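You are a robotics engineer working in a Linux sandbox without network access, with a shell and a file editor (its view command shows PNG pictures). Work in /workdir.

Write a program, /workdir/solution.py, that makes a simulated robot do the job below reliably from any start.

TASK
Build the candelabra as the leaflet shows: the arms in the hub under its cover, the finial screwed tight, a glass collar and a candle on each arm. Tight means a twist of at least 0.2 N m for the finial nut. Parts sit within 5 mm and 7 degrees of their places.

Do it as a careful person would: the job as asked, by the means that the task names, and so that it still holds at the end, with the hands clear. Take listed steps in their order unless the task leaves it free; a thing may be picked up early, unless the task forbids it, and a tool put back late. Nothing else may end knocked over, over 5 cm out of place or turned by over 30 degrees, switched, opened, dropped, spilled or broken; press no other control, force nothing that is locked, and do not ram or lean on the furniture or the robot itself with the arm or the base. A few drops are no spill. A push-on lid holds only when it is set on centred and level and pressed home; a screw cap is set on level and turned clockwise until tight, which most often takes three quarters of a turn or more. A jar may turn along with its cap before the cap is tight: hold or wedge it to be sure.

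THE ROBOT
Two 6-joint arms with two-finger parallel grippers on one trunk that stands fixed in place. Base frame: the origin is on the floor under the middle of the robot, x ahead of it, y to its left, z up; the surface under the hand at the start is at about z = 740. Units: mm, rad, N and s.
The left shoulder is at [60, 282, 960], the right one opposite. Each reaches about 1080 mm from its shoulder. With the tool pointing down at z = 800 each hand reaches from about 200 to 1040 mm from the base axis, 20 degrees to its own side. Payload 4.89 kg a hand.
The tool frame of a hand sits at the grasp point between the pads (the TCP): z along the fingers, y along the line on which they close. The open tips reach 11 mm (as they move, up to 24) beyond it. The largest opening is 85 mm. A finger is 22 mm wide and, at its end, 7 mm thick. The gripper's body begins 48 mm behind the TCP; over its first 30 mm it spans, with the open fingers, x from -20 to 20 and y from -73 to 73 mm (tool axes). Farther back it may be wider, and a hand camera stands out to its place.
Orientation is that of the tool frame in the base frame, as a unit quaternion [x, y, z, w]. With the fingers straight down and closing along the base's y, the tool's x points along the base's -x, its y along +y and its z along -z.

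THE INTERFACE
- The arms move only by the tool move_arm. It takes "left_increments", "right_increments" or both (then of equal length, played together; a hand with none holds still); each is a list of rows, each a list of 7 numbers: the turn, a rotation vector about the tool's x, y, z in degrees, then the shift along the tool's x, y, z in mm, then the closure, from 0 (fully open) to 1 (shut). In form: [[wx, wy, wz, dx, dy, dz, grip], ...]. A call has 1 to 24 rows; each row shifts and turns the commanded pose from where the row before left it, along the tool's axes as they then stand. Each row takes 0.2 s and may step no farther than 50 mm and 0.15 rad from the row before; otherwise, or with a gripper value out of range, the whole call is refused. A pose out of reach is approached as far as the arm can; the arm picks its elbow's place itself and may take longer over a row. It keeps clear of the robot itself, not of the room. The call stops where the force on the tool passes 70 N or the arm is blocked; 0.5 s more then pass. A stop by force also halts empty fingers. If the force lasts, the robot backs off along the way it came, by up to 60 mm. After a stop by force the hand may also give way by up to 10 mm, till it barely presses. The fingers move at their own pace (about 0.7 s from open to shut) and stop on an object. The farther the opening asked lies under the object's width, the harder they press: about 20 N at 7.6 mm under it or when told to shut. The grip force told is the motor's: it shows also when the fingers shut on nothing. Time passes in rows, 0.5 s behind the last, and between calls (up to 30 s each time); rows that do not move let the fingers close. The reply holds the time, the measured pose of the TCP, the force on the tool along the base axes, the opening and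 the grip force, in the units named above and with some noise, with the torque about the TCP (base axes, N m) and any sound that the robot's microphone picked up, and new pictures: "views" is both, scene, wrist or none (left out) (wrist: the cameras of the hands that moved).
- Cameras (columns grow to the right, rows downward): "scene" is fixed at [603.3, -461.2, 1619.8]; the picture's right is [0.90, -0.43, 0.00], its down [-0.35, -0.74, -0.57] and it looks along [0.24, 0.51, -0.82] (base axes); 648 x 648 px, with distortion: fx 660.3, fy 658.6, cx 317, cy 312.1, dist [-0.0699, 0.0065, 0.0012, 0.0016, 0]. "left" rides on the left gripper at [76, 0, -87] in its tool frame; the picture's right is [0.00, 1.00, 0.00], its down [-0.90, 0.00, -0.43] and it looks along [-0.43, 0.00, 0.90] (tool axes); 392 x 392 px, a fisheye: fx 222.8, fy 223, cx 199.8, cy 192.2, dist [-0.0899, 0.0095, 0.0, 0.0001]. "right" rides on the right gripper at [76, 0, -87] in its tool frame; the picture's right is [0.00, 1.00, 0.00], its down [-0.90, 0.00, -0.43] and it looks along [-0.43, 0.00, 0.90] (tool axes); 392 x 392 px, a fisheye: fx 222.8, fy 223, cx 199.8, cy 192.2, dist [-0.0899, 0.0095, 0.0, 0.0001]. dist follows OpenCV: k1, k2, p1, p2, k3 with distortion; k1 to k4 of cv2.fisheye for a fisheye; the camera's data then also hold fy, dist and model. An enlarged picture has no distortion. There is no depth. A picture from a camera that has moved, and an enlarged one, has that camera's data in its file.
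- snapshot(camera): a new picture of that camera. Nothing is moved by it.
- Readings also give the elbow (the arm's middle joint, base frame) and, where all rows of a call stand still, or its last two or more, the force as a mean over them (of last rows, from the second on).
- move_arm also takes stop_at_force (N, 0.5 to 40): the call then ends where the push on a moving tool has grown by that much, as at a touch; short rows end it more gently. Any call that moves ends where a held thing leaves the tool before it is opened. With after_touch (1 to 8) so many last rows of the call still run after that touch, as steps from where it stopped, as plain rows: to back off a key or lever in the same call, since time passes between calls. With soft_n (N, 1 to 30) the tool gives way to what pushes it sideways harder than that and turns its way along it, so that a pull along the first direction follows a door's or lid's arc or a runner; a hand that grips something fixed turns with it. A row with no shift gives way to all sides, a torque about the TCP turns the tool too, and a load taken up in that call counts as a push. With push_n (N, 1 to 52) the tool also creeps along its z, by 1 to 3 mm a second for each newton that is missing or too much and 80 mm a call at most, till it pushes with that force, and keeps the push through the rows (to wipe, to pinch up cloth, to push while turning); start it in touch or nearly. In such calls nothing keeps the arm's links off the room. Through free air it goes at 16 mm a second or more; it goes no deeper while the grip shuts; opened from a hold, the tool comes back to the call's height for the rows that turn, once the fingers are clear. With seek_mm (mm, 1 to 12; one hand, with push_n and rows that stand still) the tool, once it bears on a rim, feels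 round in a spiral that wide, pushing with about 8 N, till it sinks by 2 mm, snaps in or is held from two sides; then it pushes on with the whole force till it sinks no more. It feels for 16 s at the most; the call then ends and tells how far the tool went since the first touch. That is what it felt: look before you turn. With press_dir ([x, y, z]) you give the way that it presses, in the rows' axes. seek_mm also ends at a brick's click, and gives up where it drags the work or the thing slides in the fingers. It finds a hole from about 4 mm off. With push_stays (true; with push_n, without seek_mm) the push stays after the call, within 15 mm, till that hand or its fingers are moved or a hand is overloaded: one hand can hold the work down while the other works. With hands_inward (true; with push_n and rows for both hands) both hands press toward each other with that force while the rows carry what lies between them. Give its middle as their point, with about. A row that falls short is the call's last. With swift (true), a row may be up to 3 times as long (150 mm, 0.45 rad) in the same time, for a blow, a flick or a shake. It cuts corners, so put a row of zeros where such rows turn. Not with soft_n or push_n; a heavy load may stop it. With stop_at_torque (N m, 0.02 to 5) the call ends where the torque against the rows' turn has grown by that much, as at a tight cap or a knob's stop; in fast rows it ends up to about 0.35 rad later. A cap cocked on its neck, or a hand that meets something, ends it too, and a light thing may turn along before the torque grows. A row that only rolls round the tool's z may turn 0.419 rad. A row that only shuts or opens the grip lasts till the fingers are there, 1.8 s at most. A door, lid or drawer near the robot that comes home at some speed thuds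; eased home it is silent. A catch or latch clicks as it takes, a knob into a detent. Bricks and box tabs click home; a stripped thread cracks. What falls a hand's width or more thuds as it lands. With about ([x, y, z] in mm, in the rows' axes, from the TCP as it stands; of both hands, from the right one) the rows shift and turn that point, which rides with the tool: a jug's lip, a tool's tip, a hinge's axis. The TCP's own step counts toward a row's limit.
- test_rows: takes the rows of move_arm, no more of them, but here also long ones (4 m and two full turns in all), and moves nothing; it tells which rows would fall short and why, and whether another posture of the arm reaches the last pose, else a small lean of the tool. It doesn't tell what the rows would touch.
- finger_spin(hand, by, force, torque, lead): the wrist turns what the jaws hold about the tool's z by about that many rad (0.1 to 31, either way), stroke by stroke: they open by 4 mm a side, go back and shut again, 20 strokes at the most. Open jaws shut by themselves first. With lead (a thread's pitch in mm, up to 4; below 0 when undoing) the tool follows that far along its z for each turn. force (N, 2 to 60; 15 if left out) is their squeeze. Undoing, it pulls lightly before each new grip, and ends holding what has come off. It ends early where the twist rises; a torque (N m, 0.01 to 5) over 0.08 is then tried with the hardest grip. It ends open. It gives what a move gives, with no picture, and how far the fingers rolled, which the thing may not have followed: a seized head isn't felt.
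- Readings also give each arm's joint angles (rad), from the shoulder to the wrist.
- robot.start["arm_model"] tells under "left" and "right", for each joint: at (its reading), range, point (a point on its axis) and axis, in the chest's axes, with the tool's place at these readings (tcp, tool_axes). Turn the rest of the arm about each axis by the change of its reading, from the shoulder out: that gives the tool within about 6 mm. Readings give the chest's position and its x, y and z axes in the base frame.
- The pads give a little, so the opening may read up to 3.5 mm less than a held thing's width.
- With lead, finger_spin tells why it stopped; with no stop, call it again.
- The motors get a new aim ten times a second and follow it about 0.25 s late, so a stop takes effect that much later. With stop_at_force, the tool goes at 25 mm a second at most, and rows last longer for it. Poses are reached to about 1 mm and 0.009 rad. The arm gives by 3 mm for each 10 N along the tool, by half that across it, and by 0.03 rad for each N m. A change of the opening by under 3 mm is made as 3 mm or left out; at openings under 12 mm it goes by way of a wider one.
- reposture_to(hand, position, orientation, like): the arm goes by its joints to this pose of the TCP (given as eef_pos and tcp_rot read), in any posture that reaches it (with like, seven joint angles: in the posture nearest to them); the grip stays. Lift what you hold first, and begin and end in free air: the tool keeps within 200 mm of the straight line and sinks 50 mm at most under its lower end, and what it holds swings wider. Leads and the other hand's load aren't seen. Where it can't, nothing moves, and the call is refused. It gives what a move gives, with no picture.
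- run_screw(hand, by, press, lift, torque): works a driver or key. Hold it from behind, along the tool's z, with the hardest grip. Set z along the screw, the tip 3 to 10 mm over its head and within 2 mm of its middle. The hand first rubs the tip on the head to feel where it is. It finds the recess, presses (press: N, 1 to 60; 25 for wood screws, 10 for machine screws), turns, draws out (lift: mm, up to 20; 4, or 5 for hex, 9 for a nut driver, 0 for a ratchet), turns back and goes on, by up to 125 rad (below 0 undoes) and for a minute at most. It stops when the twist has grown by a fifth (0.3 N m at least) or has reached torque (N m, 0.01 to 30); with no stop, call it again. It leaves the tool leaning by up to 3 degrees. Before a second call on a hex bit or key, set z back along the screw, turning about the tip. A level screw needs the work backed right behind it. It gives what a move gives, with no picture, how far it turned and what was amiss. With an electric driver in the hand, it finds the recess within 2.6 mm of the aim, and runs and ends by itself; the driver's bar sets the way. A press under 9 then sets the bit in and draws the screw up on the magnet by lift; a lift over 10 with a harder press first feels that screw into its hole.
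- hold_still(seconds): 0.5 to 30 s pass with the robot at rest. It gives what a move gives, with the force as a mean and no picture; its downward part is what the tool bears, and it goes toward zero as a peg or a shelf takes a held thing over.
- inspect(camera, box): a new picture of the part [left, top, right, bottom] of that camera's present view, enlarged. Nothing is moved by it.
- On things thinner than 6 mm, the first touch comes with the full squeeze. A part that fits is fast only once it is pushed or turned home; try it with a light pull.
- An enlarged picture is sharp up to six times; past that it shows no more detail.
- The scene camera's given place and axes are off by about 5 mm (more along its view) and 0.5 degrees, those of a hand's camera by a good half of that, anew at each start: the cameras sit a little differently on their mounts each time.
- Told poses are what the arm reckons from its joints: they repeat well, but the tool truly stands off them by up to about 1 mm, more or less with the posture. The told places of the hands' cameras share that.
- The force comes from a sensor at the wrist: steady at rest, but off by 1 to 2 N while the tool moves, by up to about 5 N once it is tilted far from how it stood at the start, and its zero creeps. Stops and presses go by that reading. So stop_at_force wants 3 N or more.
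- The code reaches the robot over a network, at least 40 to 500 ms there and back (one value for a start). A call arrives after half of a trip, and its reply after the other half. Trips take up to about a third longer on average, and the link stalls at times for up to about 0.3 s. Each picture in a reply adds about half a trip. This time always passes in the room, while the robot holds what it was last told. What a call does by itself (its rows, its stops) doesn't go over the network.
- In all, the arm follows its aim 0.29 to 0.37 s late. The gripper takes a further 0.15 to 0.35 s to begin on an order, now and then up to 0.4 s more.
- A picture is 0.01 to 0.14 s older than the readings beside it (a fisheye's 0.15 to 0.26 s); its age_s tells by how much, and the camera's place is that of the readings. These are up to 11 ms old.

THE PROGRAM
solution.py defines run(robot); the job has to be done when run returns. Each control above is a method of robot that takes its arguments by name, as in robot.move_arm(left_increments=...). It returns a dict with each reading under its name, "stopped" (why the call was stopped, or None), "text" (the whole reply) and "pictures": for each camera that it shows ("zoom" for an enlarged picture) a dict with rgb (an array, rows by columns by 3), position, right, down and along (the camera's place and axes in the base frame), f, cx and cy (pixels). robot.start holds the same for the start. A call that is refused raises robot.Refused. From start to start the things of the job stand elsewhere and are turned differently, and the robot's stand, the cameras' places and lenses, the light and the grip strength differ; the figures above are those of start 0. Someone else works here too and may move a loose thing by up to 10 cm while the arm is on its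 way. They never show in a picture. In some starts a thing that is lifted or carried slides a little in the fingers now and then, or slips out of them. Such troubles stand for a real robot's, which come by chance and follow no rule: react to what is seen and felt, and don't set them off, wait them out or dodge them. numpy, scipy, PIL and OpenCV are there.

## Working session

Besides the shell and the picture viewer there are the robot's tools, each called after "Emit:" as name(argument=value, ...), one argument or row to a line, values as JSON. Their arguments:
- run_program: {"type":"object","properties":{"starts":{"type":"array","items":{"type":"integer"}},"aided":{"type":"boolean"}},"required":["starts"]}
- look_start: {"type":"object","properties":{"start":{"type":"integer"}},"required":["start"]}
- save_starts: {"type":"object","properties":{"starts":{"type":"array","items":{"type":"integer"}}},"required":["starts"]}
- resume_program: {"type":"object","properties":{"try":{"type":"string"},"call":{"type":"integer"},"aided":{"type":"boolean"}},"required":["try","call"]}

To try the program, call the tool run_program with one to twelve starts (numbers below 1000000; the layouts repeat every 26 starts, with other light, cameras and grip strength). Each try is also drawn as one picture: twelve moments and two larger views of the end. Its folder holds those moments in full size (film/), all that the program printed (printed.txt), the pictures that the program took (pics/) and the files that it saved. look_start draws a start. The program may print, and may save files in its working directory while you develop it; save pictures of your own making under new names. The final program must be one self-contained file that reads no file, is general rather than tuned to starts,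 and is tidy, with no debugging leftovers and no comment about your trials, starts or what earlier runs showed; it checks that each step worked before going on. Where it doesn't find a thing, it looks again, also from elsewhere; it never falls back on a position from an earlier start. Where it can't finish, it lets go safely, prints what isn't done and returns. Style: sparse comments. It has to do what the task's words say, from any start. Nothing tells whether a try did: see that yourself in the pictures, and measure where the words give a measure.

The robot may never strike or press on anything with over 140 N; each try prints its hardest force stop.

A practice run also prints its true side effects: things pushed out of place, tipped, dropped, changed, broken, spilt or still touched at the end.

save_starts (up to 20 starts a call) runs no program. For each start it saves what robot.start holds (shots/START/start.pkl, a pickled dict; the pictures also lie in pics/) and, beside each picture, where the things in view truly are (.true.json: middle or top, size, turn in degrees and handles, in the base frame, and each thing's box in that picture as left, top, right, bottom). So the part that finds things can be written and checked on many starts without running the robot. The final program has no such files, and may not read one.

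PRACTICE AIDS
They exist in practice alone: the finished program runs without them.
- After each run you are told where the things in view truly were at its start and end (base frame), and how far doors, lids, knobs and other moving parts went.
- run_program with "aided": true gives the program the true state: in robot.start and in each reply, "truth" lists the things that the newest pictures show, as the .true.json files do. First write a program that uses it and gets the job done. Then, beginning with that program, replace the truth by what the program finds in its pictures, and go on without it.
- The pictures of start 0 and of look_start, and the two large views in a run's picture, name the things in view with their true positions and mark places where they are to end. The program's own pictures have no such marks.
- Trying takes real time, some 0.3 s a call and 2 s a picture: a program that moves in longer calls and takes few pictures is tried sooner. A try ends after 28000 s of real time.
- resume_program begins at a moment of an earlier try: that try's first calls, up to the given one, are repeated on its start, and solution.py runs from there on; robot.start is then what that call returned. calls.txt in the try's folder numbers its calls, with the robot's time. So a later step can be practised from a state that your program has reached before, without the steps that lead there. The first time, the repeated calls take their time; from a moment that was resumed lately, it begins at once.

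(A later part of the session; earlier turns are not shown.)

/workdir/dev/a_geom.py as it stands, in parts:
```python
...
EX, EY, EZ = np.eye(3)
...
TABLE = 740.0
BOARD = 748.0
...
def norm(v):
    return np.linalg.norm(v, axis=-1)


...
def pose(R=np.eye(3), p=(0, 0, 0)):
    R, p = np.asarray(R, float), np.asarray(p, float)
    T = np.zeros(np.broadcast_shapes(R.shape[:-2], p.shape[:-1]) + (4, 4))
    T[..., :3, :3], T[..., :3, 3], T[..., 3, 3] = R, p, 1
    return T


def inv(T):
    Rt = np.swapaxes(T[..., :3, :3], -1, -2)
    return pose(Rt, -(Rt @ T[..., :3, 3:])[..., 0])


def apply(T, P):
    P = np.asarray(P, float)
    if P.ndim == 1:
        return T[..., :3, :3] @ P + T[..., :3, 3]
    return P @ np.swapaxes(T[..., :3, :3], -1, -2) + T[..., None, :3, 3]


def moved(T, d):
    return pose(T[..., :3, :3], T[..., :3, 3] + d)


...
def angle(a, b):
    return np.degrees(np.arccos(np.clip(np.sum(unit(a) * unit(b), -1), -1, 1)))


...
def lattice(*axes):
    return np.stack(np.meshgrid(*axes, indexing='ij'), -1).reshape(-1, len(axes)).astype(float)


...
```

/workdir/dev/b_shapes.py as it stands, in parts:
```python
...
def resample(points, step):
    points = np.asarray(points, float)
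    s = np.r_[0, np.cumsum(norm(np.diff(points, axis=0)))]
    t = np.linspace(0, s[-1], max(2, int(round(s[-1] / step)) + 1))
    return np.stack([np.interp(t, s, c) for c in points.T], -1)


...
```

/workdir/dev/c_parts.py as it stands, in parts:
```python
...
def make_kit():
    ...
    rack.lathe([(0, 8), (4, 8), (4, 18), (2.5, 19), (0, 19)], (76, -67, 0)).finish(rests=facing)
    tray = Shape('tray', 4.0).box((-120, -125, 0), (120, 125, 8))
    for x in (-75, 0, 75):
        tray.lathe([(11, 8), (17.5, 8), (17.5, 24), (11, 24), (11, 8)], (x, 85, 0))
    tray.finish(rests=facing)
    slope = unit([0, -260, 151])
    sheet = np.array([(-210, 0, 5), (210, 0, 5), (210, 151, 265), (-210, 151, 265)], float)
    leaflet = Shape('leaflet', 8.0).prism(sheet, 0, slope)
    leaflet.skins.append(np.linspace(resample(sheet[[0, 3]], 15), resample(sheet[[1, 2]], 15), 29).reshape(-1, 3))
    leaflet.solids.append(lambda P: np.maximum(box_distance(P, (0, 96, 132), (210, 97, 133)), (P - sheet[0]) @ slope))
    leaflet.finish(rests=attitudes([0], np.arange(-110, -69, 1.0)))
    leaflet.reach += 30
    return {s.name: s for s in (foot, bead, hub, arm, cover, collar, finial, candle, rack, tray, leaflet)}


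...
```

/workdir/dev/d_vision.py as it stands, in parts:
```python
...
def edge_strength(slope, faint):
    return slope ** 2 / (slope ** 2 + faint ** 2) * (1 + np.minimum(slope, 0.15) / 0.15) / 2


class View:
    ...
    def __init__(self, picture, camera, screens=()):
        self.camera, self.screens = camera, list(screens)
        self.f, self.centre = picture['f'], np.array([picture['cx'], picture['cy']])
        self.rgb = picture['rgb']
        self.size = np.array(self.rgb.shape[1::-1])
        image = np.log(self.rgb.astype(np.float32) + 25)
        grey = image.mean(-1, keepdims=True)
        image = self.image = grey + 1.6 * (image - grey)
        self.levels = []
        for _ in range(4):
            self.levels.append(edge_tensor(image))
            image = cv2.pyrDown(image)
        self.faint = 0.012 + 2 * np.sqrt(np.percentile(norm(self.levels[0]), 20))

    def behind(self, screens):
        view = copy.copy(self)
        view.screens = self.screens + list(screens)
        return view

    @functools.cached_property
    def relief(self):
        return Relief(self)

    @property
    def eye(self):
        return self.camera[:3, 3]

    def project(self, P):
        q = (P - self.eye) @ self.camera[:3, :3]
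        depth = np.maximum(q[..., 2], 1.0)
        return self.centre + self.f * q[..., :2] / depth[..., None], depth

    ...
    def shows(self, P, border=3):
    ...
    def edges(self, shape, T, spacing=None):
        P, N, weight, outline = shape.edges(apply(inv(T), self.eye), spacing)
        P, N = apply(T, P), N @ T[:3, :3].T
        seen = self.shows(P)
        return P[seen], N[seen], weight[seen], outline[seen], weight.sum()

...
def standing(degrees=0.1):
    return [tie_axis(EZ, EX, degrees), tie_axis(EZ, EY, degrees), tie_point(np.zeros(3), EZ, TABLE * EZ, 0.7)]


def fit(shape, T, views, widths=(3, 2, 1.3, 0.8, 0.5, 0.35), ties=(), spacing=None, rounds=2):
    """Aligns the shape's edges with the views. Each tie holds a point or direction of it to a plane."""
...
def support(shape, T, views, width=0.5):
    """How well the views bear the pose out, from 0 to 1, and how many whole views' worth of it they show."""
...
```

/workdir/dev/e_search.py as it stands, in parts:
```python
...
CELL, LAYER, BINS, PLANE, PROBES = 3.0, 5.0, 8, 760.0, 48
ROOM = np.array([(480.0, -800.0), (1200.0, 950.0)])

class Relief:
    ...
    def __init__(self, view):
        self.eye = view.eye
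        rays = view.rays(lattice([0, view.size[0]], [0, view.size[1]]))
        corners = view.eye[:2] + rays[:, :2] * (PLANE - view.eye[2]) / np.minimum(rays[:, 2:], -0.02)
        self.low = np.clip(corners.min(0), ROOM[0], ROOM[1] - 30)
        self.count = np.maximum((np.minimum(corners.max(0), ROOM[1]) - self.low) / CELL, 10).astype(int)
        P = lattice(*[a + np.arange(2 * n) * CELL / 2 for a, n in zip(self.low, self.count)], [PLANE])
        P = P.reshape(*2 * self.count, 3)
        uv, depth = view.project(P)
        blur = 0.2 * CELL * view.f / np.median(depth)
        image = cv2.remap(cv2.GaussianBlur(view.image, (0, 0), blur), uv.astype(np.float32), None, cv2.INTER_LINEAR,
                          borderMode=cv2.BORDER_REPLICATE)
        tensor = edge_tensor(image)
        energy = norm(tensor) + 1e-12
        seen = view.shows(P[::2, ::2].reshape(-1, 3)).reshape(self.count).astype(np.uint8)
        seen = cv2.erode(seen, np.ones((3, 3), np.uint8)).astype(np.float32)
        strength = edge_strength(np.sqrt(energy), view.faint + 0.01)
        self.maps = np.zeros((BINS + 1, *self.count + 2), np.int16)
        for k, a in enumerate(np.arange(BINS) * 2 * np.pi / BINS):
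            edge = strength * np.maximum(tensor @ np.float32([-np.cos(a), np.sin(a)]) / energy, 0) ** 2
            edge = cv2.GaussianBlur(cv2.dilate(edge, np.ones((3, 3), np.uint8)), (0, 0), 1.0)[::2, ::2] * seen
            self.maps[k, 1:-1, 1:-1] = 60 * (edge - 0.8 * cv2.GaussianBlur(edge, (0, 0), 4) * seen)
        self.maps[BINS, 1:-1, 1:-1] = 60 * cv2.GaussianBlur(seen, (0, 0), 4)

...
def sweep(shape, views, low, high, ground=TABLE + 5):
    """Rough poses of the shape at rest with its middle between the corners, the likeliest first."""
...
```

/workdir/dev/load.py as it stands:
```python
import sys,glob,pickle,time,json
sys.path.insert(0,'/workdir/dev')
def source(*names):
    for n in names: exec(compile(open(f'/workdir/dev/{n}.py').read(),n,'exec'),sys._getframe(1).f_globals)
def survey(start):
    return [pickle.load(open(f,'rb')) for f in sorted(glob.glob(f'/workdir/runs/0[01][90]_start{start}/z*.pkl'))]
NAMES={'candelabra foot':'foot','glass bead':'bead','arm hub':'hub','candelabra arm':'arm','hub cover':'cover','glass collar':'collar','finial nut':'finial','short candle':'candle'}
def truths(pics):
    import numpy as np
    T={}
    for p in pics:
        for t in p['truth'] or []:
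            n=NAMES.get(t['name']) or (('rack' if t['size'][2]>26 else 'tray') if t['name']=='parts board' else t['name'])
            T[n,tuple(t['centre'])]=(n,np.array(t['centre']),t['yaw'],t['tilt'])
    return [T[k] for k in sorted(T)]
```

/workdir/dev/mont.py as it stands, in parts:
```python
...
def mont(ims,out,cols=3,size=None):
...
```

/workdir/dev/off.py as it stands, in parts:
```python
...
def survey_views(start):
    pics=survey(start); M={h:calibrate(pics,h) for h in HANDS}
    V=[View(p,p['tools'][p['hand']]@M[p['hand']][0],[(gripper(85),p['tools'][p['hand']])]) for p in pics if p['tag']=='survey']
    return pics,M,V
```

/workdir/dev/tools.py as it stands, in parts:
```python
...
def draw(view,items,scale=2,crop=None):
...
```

View /workdir/m1.png

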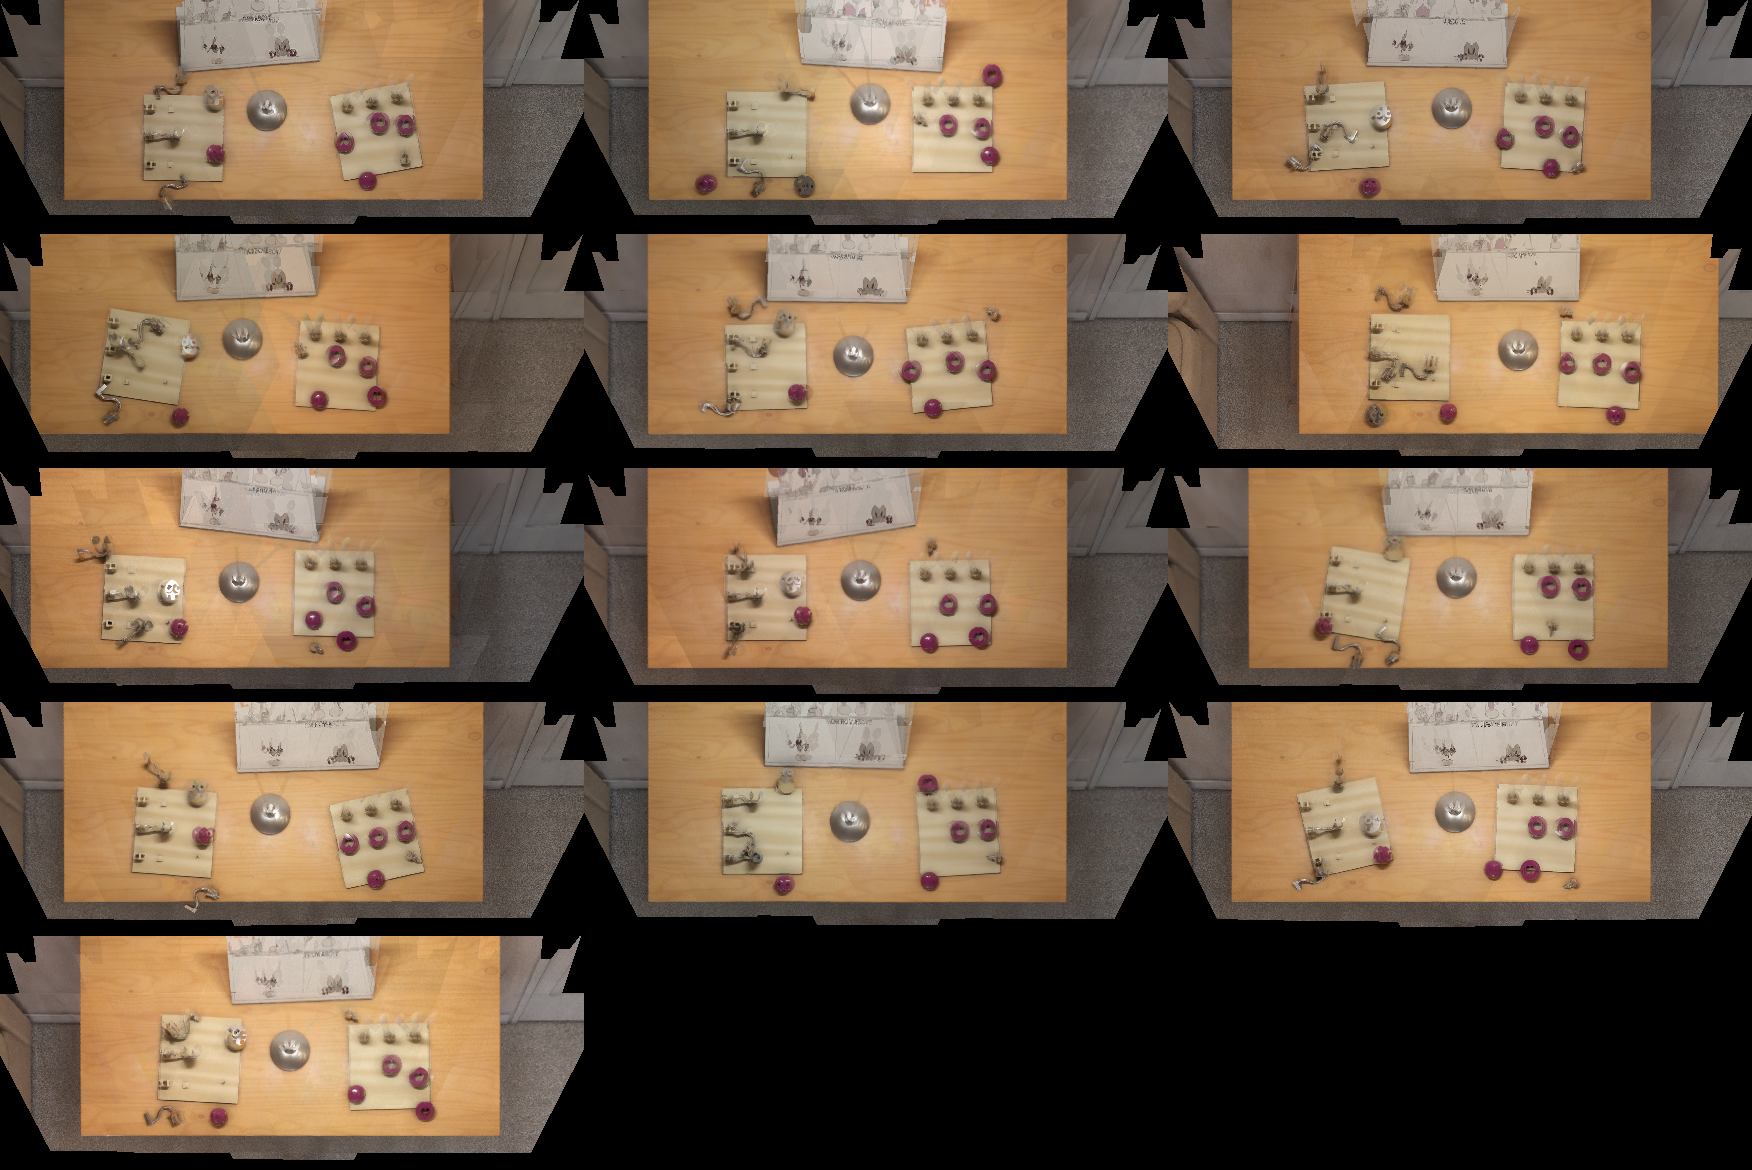

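```bash
cd /workdir; cat >> dev/e_search.py <<'E'


class Thing:
    def __init__(self, shape, T, score=0.0):
        self.shape, self.name, self.T, self.score = shape, shape.name, T, score

    @property
    def middle(self):
        return apply(self.T, self.shape.middle)

    @property
    def skin(self):
        return apply(self.T, self.shape.skin)

    def distance(self, P):
        return self.shape.distance(apply(inv(self.T), P))

    def overlap(self, others):
        near = [o for o in others if o is not self and norm(o.middle - self.middle) < o.shape.reach + self.shape.reach]
        return max([-min(o.distance(self.skin).min(), self.distance(o.skin).min()) for o in near], default=-50.0)


def colours(views, P):
    """The logarithm of the colour at the points in each view, NaN where it doesn't show them."""
    found = np.full((len(views), len(P), 3), np.nan)
    for row, view in zip(found, views):
        seen = view.shows(P)
        u, v = np.round(view.project(P[seen])[0]).astype(int).T
        row[seen] = np.log(view.rgb[v, u] + 10.0)
    return found


def table_corners(views):
    xs, ys = np.arange(520, 960, 3.0), np.arange(*ROOM[:, 1], 3.0)
    c = np.ma.masked_invalid(colours(views, lattice(xs, ys, [TABLE]))).mean(0).filled(0).reshape(len(xs), len(ys), 3)
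    red, warmth = c[..., 0], c[..., 0] - c[..., 2]
    inner = np.ix_(xs > 640, np.abs(ys - 100) < 400)
    wood = (warmth > np.percentile(warmth[inner], 75) - 0.3) & (red > np.median(red[inner]) - 0.4)
    xs, ys = xs[wood.mean(1) > 0.25], ys[wood.mean(0) > 0.25]
    return np.array([(xs[0], ys[0]), (1040, ys[-1])])


def without(views, things, table=None):
    """Copies of the views with the edges of known things rubbed out."""
    rubbed = []
    for view in views:
        dots = [(view.edges(t.shape, t.T)[0], 3.0) for t in things]
        dots += [(t.skin[t.skin[:, 2] > BOARD + 2] if t.name in BOARDS else t.skin, 1.6 * t.shape.step) for t in things]
        if table is not None:
            (x0, y0), (x1, y1) = table
            dots.append((resample([(x1, y0, TABLE), (x0, y0, TABLE), (x0, y1, TABLE), (x1, y1, TABLE)], 3.0), 5.0))
        rubbed.append(view.rubbed(dots))
    return rubbed


def facing(thing, views):
    return [v for v in views if v.shows(thing.skin[::7]).mean() > (0.3 if thing.shape.reach < 100 else 0.1)]


def glassy(thing, views):
    c = colours(views, thing.skin).reshape(-1, 3)
    c = c[np.isfinite(c[:, 0])]
    return np.mean((c[:, 2] > c[:, 1] + 0.1) & (c[:, 0] > c[:, 1] + 0.3)) if len(c) else 0.0


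def candidates(shape, views, known, low, high, seeds=(), tries=12):
    """Things of that shape that the views may show at rest among the known ones, the likeliest first."""
    found = []
    for T in [*seeds, *(T for _, T in sweep(shape, views, low, high))]:
        thing = Thing(shape, T)
        near = facing(thing, views)
        if not near or min(Thing(shape, moved(T, dz * EZ)).overlap(known) for dz in (0, 7)) > 7:
            continue
        if shape.name in GLASS and glassy(thing, near) < 0.06:
            continue
        thing.T = fit(shape, T, near, (4, 2.5, 1.5, 1, 0.7), standing() if shape.name in STANDING else (), 2.5)
        lowest = thing.skin[:, 2].min()
        if thing.overlap(known) < 6 and TABLE - 8 < lowest < TABLE + 35 and glassy(thing, near) < (1 if shape.name in GLASS else 0.2):
            score, shown = support(shape, thing.T, near, 0.7)
            thing.score = score * shown / (shown + 0.2)
            found.append(thing)
        tries -= 1
        if tries <= 0:
            break
    return sorted(found, key=lambda thing: -thing.score)


def take_stock(kit, views):
    """Finds the boards, the leaflet and the parts, the plainest first."""
    table = table_corners(views)
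    known, views = [], without(views, [], table)
    for name, count in STOCK:
        low, high = table + [(-5, 20), (0, -20)] if name != 'leaflet' else ((1030, -150), (1140, 400))
        holders = [t.T @ pose(p=(x, 85, 8)) for t in known if t.name == 'tray' and name == 'candle' for x in (-75, 0, 75)]
        pool = []
        for _ in range(count):
            if not pool or pool[0].score < 0.8 * known[-1].score:
                pool = candidates(kit[name], views, known, low, high, holders, 20 if name in ('arm', 'finial') else 8)
            if pool:
                known.append(pool[0])
                views = without(views, pool[:1])
                pool = [thing for thing in pool[1:] if thing.overlap(known) < 4]
    return table, known
E
python3 - <<'E'
p='/workdir/dev/e_search.py'; s=open(p).read()
s=s.replace("ROOM = np","""BOARDS, GLASS = ('rack', 'tray'), ('bead', 'cover', 'collar')
STANDING = BOARDS + ('leaflet', 'foot')
STOCK = (('leaflet', 1), ('rack', 1), ('tray', 1), ('foot', 1), ('collar', 3), ('cover', 1), ('bead', 1), ('hub', 1),
         ('candle', 3), ('arm', 3), ('finial', 1))
ROOM = np""",1)
s=s.replace("""        strength = edge_strength(np.sqrt(energy), view.faint + 0.01)
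""","""        strength = edge_strength(np.sqrt(energy), view.faint + 0.01) * cv2.remap(view.kept, uv, None, cv2.INTER_LINEAR)
""")
s=s.replace("""        blur = 0.2 * CELL * view.f / np.median(depth)
        image = cv2.remap(cv2.GaussianBlur(view.image, (0, 0), blur), uv.astype(np.float32), None, cv2.INTER_LINEAR,
                          borderMode=cv2.BORDER_REPLICATE)""","""        uv, blur = uv.astype(np.float32), 0.2 * CELL * view.f / np.median(depth)
        image = cv2.remap(cv2.GaussianBlur(view.image, (0, 0), blur), uv, None, cv2.INTER_LINEAR, borderMode=cv2.BORDER_REPLICATE)""")
open(p,'w').write(s)
p='/workdir/dev/d_vision.py'; s=open(p).read()
s=s.replace("""        self.levels = []
""","""        self.levels, self.kept = [], np.ones(self.size[::-1], np.float32)
""")
s=s.replace("""    @functools.cached_property""","""    def rubbed(self, dots):
        mask = np.ones_like(self.kept)
        for P, radius in dots:
            uv, depth = self.project(P)
            inside = ((uv > -10) & (uv < self.size + 10)).all(-1)
            for at, size in zip(np.round(uv[inside]).astype(int).tolist(), radius * self.f / depth[inside]):
                cv2.circle(mask, at, round(size), 0, -1)
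        if mask.all():
            return self
        view = copy.copy(self)
        view.__dict__.pop('relief', None)
        view.kept = self.kept * mask
        view.levels = [tensor * mask[::2 ** k, ::2 ** k, None] for k, tensor in enumerate(self.levels)]
        return view

    @functools.cached_property""")
open(p,'w').write(s)
p='/workdir/dev/c_parts.py'; s=open(p).read()
s=s.replace("resample(sheet[[0, 3]], 15), resample(sheet[[1, 2]], 15), 29)","resample(sheet[[0, 3]], 8), resample(sheet[[1, 2]], 8), 53)")
s=s.replace("np.arange(-110, -69, 1.0)","np.arange(-106, -73, 1.0)")
open(p,'w').write(s)
E
cat > /tmp/a.py <<'E'
import sys; sys.path.insert(0,'/workdir/dev')
from load import *
source('a_geom','b_shapes','c_parts','d_vision','e_search','tools','off')
KIT=make_kit()
_c=candidates; LOG=[]
def candidates(*a,**k):
    r=_c(*a,**k); LOG.extend(r); return r
for s in map(int,sys.argv[1:]):
    pics,M,V=survey_views(s); tr=truths(pics); t=time.time(); LOG.clear()
    table,known=take_stock(KIT,V)
    out=[]
    for k in known:
        d=[(norm(k.middle-c),tilt) for m,c,yaw,tilt in tr if m==k.name]
        d=min(d) if d else (0,0)
        bad=d[0]>(6 if k.name!='leaflet' else 30) or (abs(d[1]-angle(k.T[:3,2],EZ))>8)
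        out.append(f'{k.name[:3]} {k.score:.2f}'+(f' BAD[d{d[0]:.0f} t{d[1]}/{angle(k.T[:3,2],EZ):.0f}]' if bad else ''))
    false={}
    for k in LOG:
        if k.name not in STANDING and min([norm(k.middle-c) for m,c,yaw,tilt in tr if m==k.name])>25: false[k.name[:3]]=round(float(max(false.get(k.name[:3],0),k.score)),2)
    print(s,f'{time.time()-t:.0f}s',len(known),table.ravel()[[0,1,3]],', '.join(out[4:] if 'BAD' not in ''.join(out[:4]) else out),'| false',false,flush=True)
    pickle.dump([(k.name,k.T) for k in known],open(f'/tmp/known{s}.pkl','wb'))
E
export OMP_NUM_THREADS=1 OPENBLAS_NUM_THREADS=1; python3 /tmp/a.py 0 1 2 3 4 5 6 > /tmp/o1 & python3 /tmp/a.py 7 8 9 10 11 12 > /tmp/o2; wait; cat /tmp/o1 /tmp/o2
```

```text
0 39s 17 [ 604. -497.  757.] col 0.58, col 0.57, col 0.55, cov 0.45, bea 0.45 BAD[d1 t0/87], hub 0.40, can 0.30 BAD[d190 t0/6], can 0.26 BAD[d581 t0/84], can 0.25, arm 0.23 BAD[d9 t0/2], arm 0.19 BAD[d44 t0/1], arm 0.19, fin 0.18 BAD[d711 t90/80] | false {'col': 0.23, 'cov': 0.18, 'bea': 0.08, 'hub': 0.14, 'can': 0.3, 'arm': 0.19, 'fin': 0.18}
1 40s 17 [ 601. -497.  754.] col 0.52, col 0.46, col 0.46, cov 0.35, bea 0.47 BAD[d4 t0/82], hub 0.49, can 0.25 BAD[d506 t0/89], can 0.22 BAD[d592 t0/83], can 0.21, arm 0.25, arm 0.19 BAD[d7 t0/5], arm 0.18 BAD[d62 t0/3], fin 0.24 | false {'col': 0.25, 'cov': 0.28, 'bea': 0.1, 'hub': 0.39, 'can': 0.25, 'arm': 0.18, 'fin': 0.17}
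2 33s 17 [ 601. -497.  757.] col 0.52, col 0.49, col 0.49, cov 0.47, bea 0.44, hub 0.43, can 0.23, can 0.23, can 0.21, arm 0.26, arm 0.25, arm 0.23, fin 0.19 | false {'col': 0.25, 'cov': 0.32, 'bea': 0.09, 'hub': 0.19, 'can': 0.12, 'arm': 0.16, 'fin': 0.15}
3 41s 17 [ 604. -398.  856.] col 0.54, col 0.51, col 0.48, cov 0.44, bea 0.45, hub 0.35, can 0.23, can 0.21, can 0.19, arm 0.32, arm 0.28, arm 0.21, fin 0.19 BAD[d14 t90/11] | false {'col': 0.18, 'cov': 0.22, 'bea': 0.13, 'hub': 0.16, 'can': 0.15, 'arm': 0.21, 'fin': 0.16}
4 41s 17 [ 601. -497.  757.] col 0.53, col 0.49, col 0.46, cov 0.45, bea 0.43 BAD[d2 t0/88], hub 0.42 BAD[d253 t0/92], can 0.23, can 0.20, can 0.19, arm 0.27, arm 0.22, arm 0.17, fin 0.18 BAD[d16 t90/13] | false {'col': 0.17, 'cov': 0.21, 'bea': 0.11, 'hub': 0.42, 'can': 0.16, 'arm': 0.13, 'fin': 0.17}
5 41s 17 [ 604. -698.  904.] col 0.53, col 0.50, col 0.50, cov 0.44 BAD[d135 t10/167], bea 0.43, hub 0.56, can 0.45 BAD[d906 t0/91], can 0.25 BAD[d849 t0/90], can 0.22, arm 0.20, arm 0.18, arm 0.15 BAD[d478 t85/89], fin 0.18 | false {'col': 0.21, 'cov': 0.44, 'bea': 0.32, 'hub': 0.24, 'can': 0.45, 'arm': 0.15, 'fin': 0.13}
6 33s 17 [ 604. -398.  856.] col 0.51, col 0.48, col 0.48, cov 0.50 BAD[d1 t0/9], bea 0.42 BAD[d2 t0/88], hub 0.46, can 0.21, can 0.20, can 0.16 BAD[d585 t0/105], arm 0.30, arm 0.25 BAD[d44 t0/1], arm 0.24 BAD[d27 t0/1], fin 0.23 | false {'col': 0.16, 'cov': 0.23, 'bea': 0.06, 'hub': 0.29, 'can': 0.16, 'arm': 0.25, 'fin': 0.14}
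7 41s 17 [ 601. -497.  757.] col 0.54, col 0.53, col 0.44, cov 0.42, bea 0.39, hub 0.32, can 0.25 BAD[d583 t0/4], can 0.23, can 0.20, arm 0.23, arm 0.22 BAD[d9 t6/6], arm 0.21 BAD[d25 t6/6], fin 0.23 | false {'col': 0.18, 'cov': 0.13, 'bea': 0.19, 'hub': 0.25, 'can': 0.25, 'arm': 0.21, 'fin': 0.15}
8 38s 17 [ 601. -548.  706.] col 0.53, col 0.51, col 0.48, cov 0.36, bea 0.26 BAD[d664 t0/91], hub 0.20, can 0.22, can 0.21, can 0.19, arm 0.23, arm 0.17 BAD[d7 t85/85], arm 0.15 BAD[d11 t0/4], fin 0.13 BAD[d64 t90/88] | false {'col': 0.21, 'cov': 0.1, 'bea': 0.26, 'hub': 0.11, 'can': 0.15, 'arm': 0.13, 'fin': 0.13}
9 33s 17 [ 604. -497.  757.] col 0.56, col 0.55, col 0.54, cov 0.44, bea 0.41 BAD[d0 t0/172], hub 0.34, can 0.22, can 0.18, can 0.18, arm 0.22, arm 0.21, arm 0.20 BAD[d32 t1/2], fin 0.16 BAD[d9 t90/112] | false {'col': 0.18, 'cov': 0.23, 'bea': 0.11, 'hub': 0.15, 'can': 0.13, 'arm': 0.2, 'fin': 0.14}
10 35s 17 [ 601. -497.  757.] col 0.53 BAD[d488 t15/90], col 0.48 BAD[d488 t15/90], col 0.47, cov 0.46 BAD[d165 t13/179], bea 0.34 BAD[d513 t0/128], hub 0.30 BAD[d279 t12/90], can 0.30 BAD[d227 t0/81], can 0.21, can 0.19, arm 0.19 BAD[d42 t3/6], arm 0.18 BAD[d6 t0/1], arm 0.17, fin 0.19 | false {'col': 0.53, 'cov': 0.46, 'bea': 0.34, 'hub': 0.3, 'can': 0.3, 'arm': 0.19, 'fin': 0.16}
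11 41s 17 [ 601. -497.  757.] col 0.58, col 0.56, col 0.53, cov 0.49, bea 0.56, hub 0.41, can 0.24, can 0.24, can 0.19, arm 0.30, arm 0.26, arm 0.22 BAD[d6 t0/2], fin 0.27 | false {'col': 0.18, 'cov': 0.28, 'bea': 0.11, 'hub': 0.33, 'can': 0.13, 'arm': 0.2, 'fin': 0.11}
12 37s 17 [ 601. -548.  706.] col 0.47, col 0.47, col 0.39 BAD[d549 t0/89], cov 0.42 BAD[d2 t0/9], bea 0.26 BAD[d2 t0/96], hub 0.34, can 0.27 BAD[d601 t0/79], can 0.28 BAD[d228 t0/86], can 0.21, arm 0.19 BAD[d24 t0/1], arm 0.19 BAD[d9 t0/3], arm 0.17 BAD[d38 t0/1], fin 0.16 | false {'col': 0.39, 'cov': 0.35, 'bea': 0.17, 'can': 0.28, 'arm': 0.17, 'fin': 0.16}
```

```bash
cd /workdir; cat > /tmp/v.py <<'E'
import sys; sys.path.insert(0,'/workdir/dev')
from load import *
source('a_geom','b_shapes','c_parts','d_vision','e_search','tools','off')
KIT=make_kit(); IM=[]
for a in sys.argv[1:]:
    s,ks=a.split(':'); s=int(s)
    pics,M,V=survey_views(s); known=pickle.load(open(f'/tmp/known{s}.pkl','rb'))
    for k in ks.split(','): IM.append(draw(V[int(k)],[(KIT[n],T) for n,T in known],1.6))
    print(s,[(n,T[:3,3]) for n,T in known if n=='leaflet'],[t[1:3] for t in truths(pics) if t[0]=='leaflet'])
mont(IM,'m1.png',3)
E
python3 /tmp/v.py 10:3,5,13 0:3,11 5:1
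```

```text
10 [('leaflet', array([1000.87,  199.1 ,  741.13]))] []
0 [('leaflet', array([996.99, 199.15, 741.2 ]))] []
5 [('leaflet', array([996.97, -71.08, 740.67]))] [(array([1090.,  -70.,  873.]), -90.0)]
```

View /workdir/m1.png

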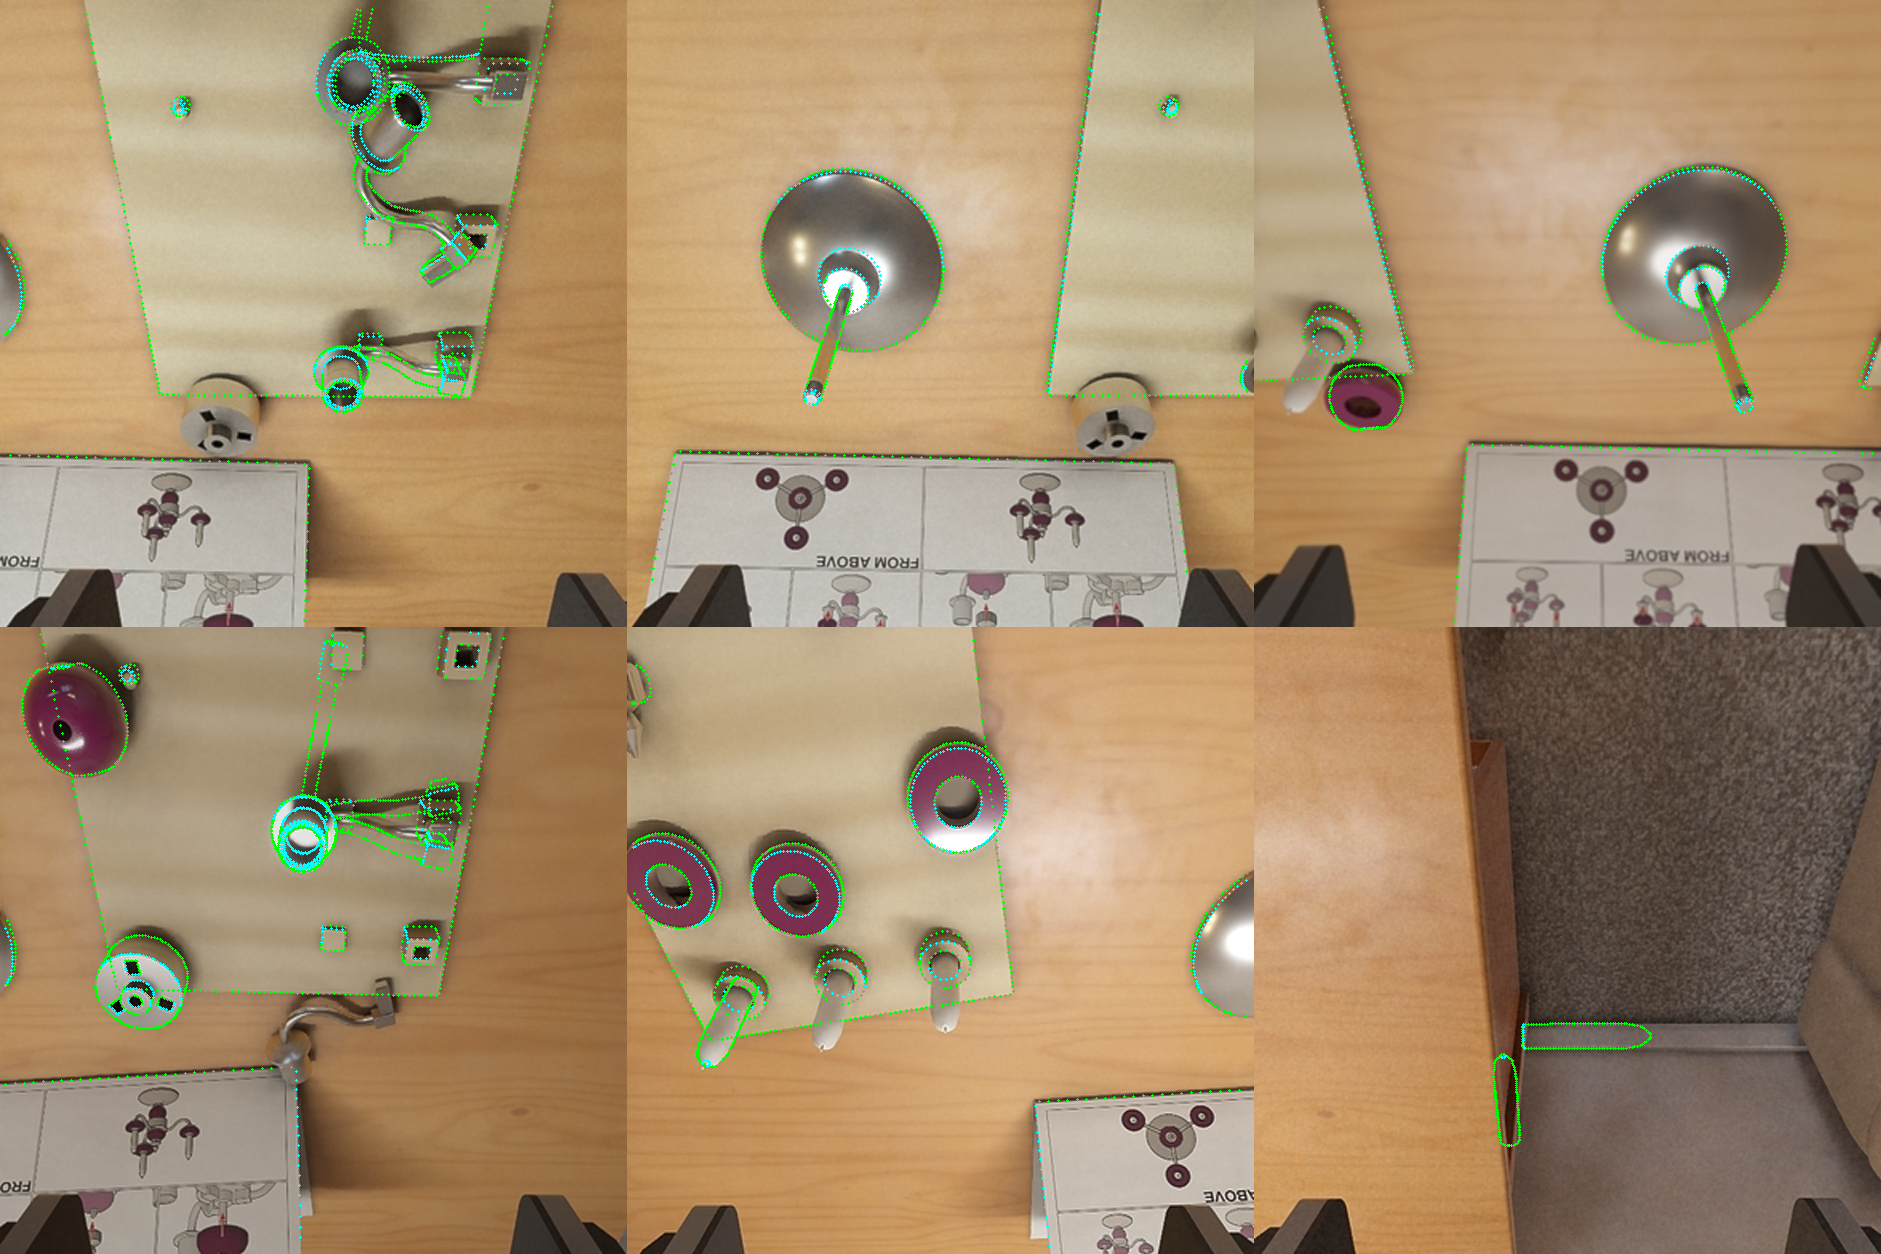

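```bash
cd /workdir; python3 - <<'E'
import pickle,numpy as np
np.set_printoptions(precision=0,suppress=True)
for s in (10,4,12):
    print(s,[(n,T[:3,3]) for n,T in pickle.load(open(f'/tmp/known{s}.pkl','rb')) if n in('collar','hub','bead','candle')])
E
python3 /tmp/v.py 10:0,1,6,7 4:5 12:5
```

```text
10 [('collar', array([663., 326., 771.])), ('collar', array([663., 326., 771.])), ('collar', array([ 810., -257.,  750.])), ('bead', array([956., -76., 774.])), ('hub', array([717., 463., 785.])), ('candle', array([ 665., -112.,  750.])), ('candle', array([ 894., -242.,  750.])), ('candle', array([ 890., -167.,  750.]))]
4 [('collar', array([ 810., -158.,  749.])), ('collar', array([785., -27., 748.])), ('collar', array([ 787., -256.,  749.])), ('bead', array([743., 306., 769.])), ('hub', array([645., 323., 765.])), ('candle', array([ 891., -211.,  750.])), ('candle', array([877., -62., 750.])), ('candle', array([ 884., -137.,  750.]))]
12 [('collar', array([ 807., -218.,  747.])), ('collar', array([ 772., -304.,  747.])), ('collar', array([678., 318., 783.])), ('bead', array([640., 279., 766.])), ('hub', array([882., 239., 748.])), ('candle', array([693., 382., 752.])), ('candle', array([ 672., -294.,  752.])), ('candle', array([ 892., -214.,  750.]))]
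10 [('leaflet', array([1000.87,  199.1 ,  741.13]))] []
4 [('leaflet', array([993.04, 190.74, 741.11]))] [(array([1089.,  189.,  873.]), -91.0)]
12 [('leaflet', array([1000.47,   42.4 ,  740.83]))] [(array([1096.,   47.,  873.]), -88.0)]
```

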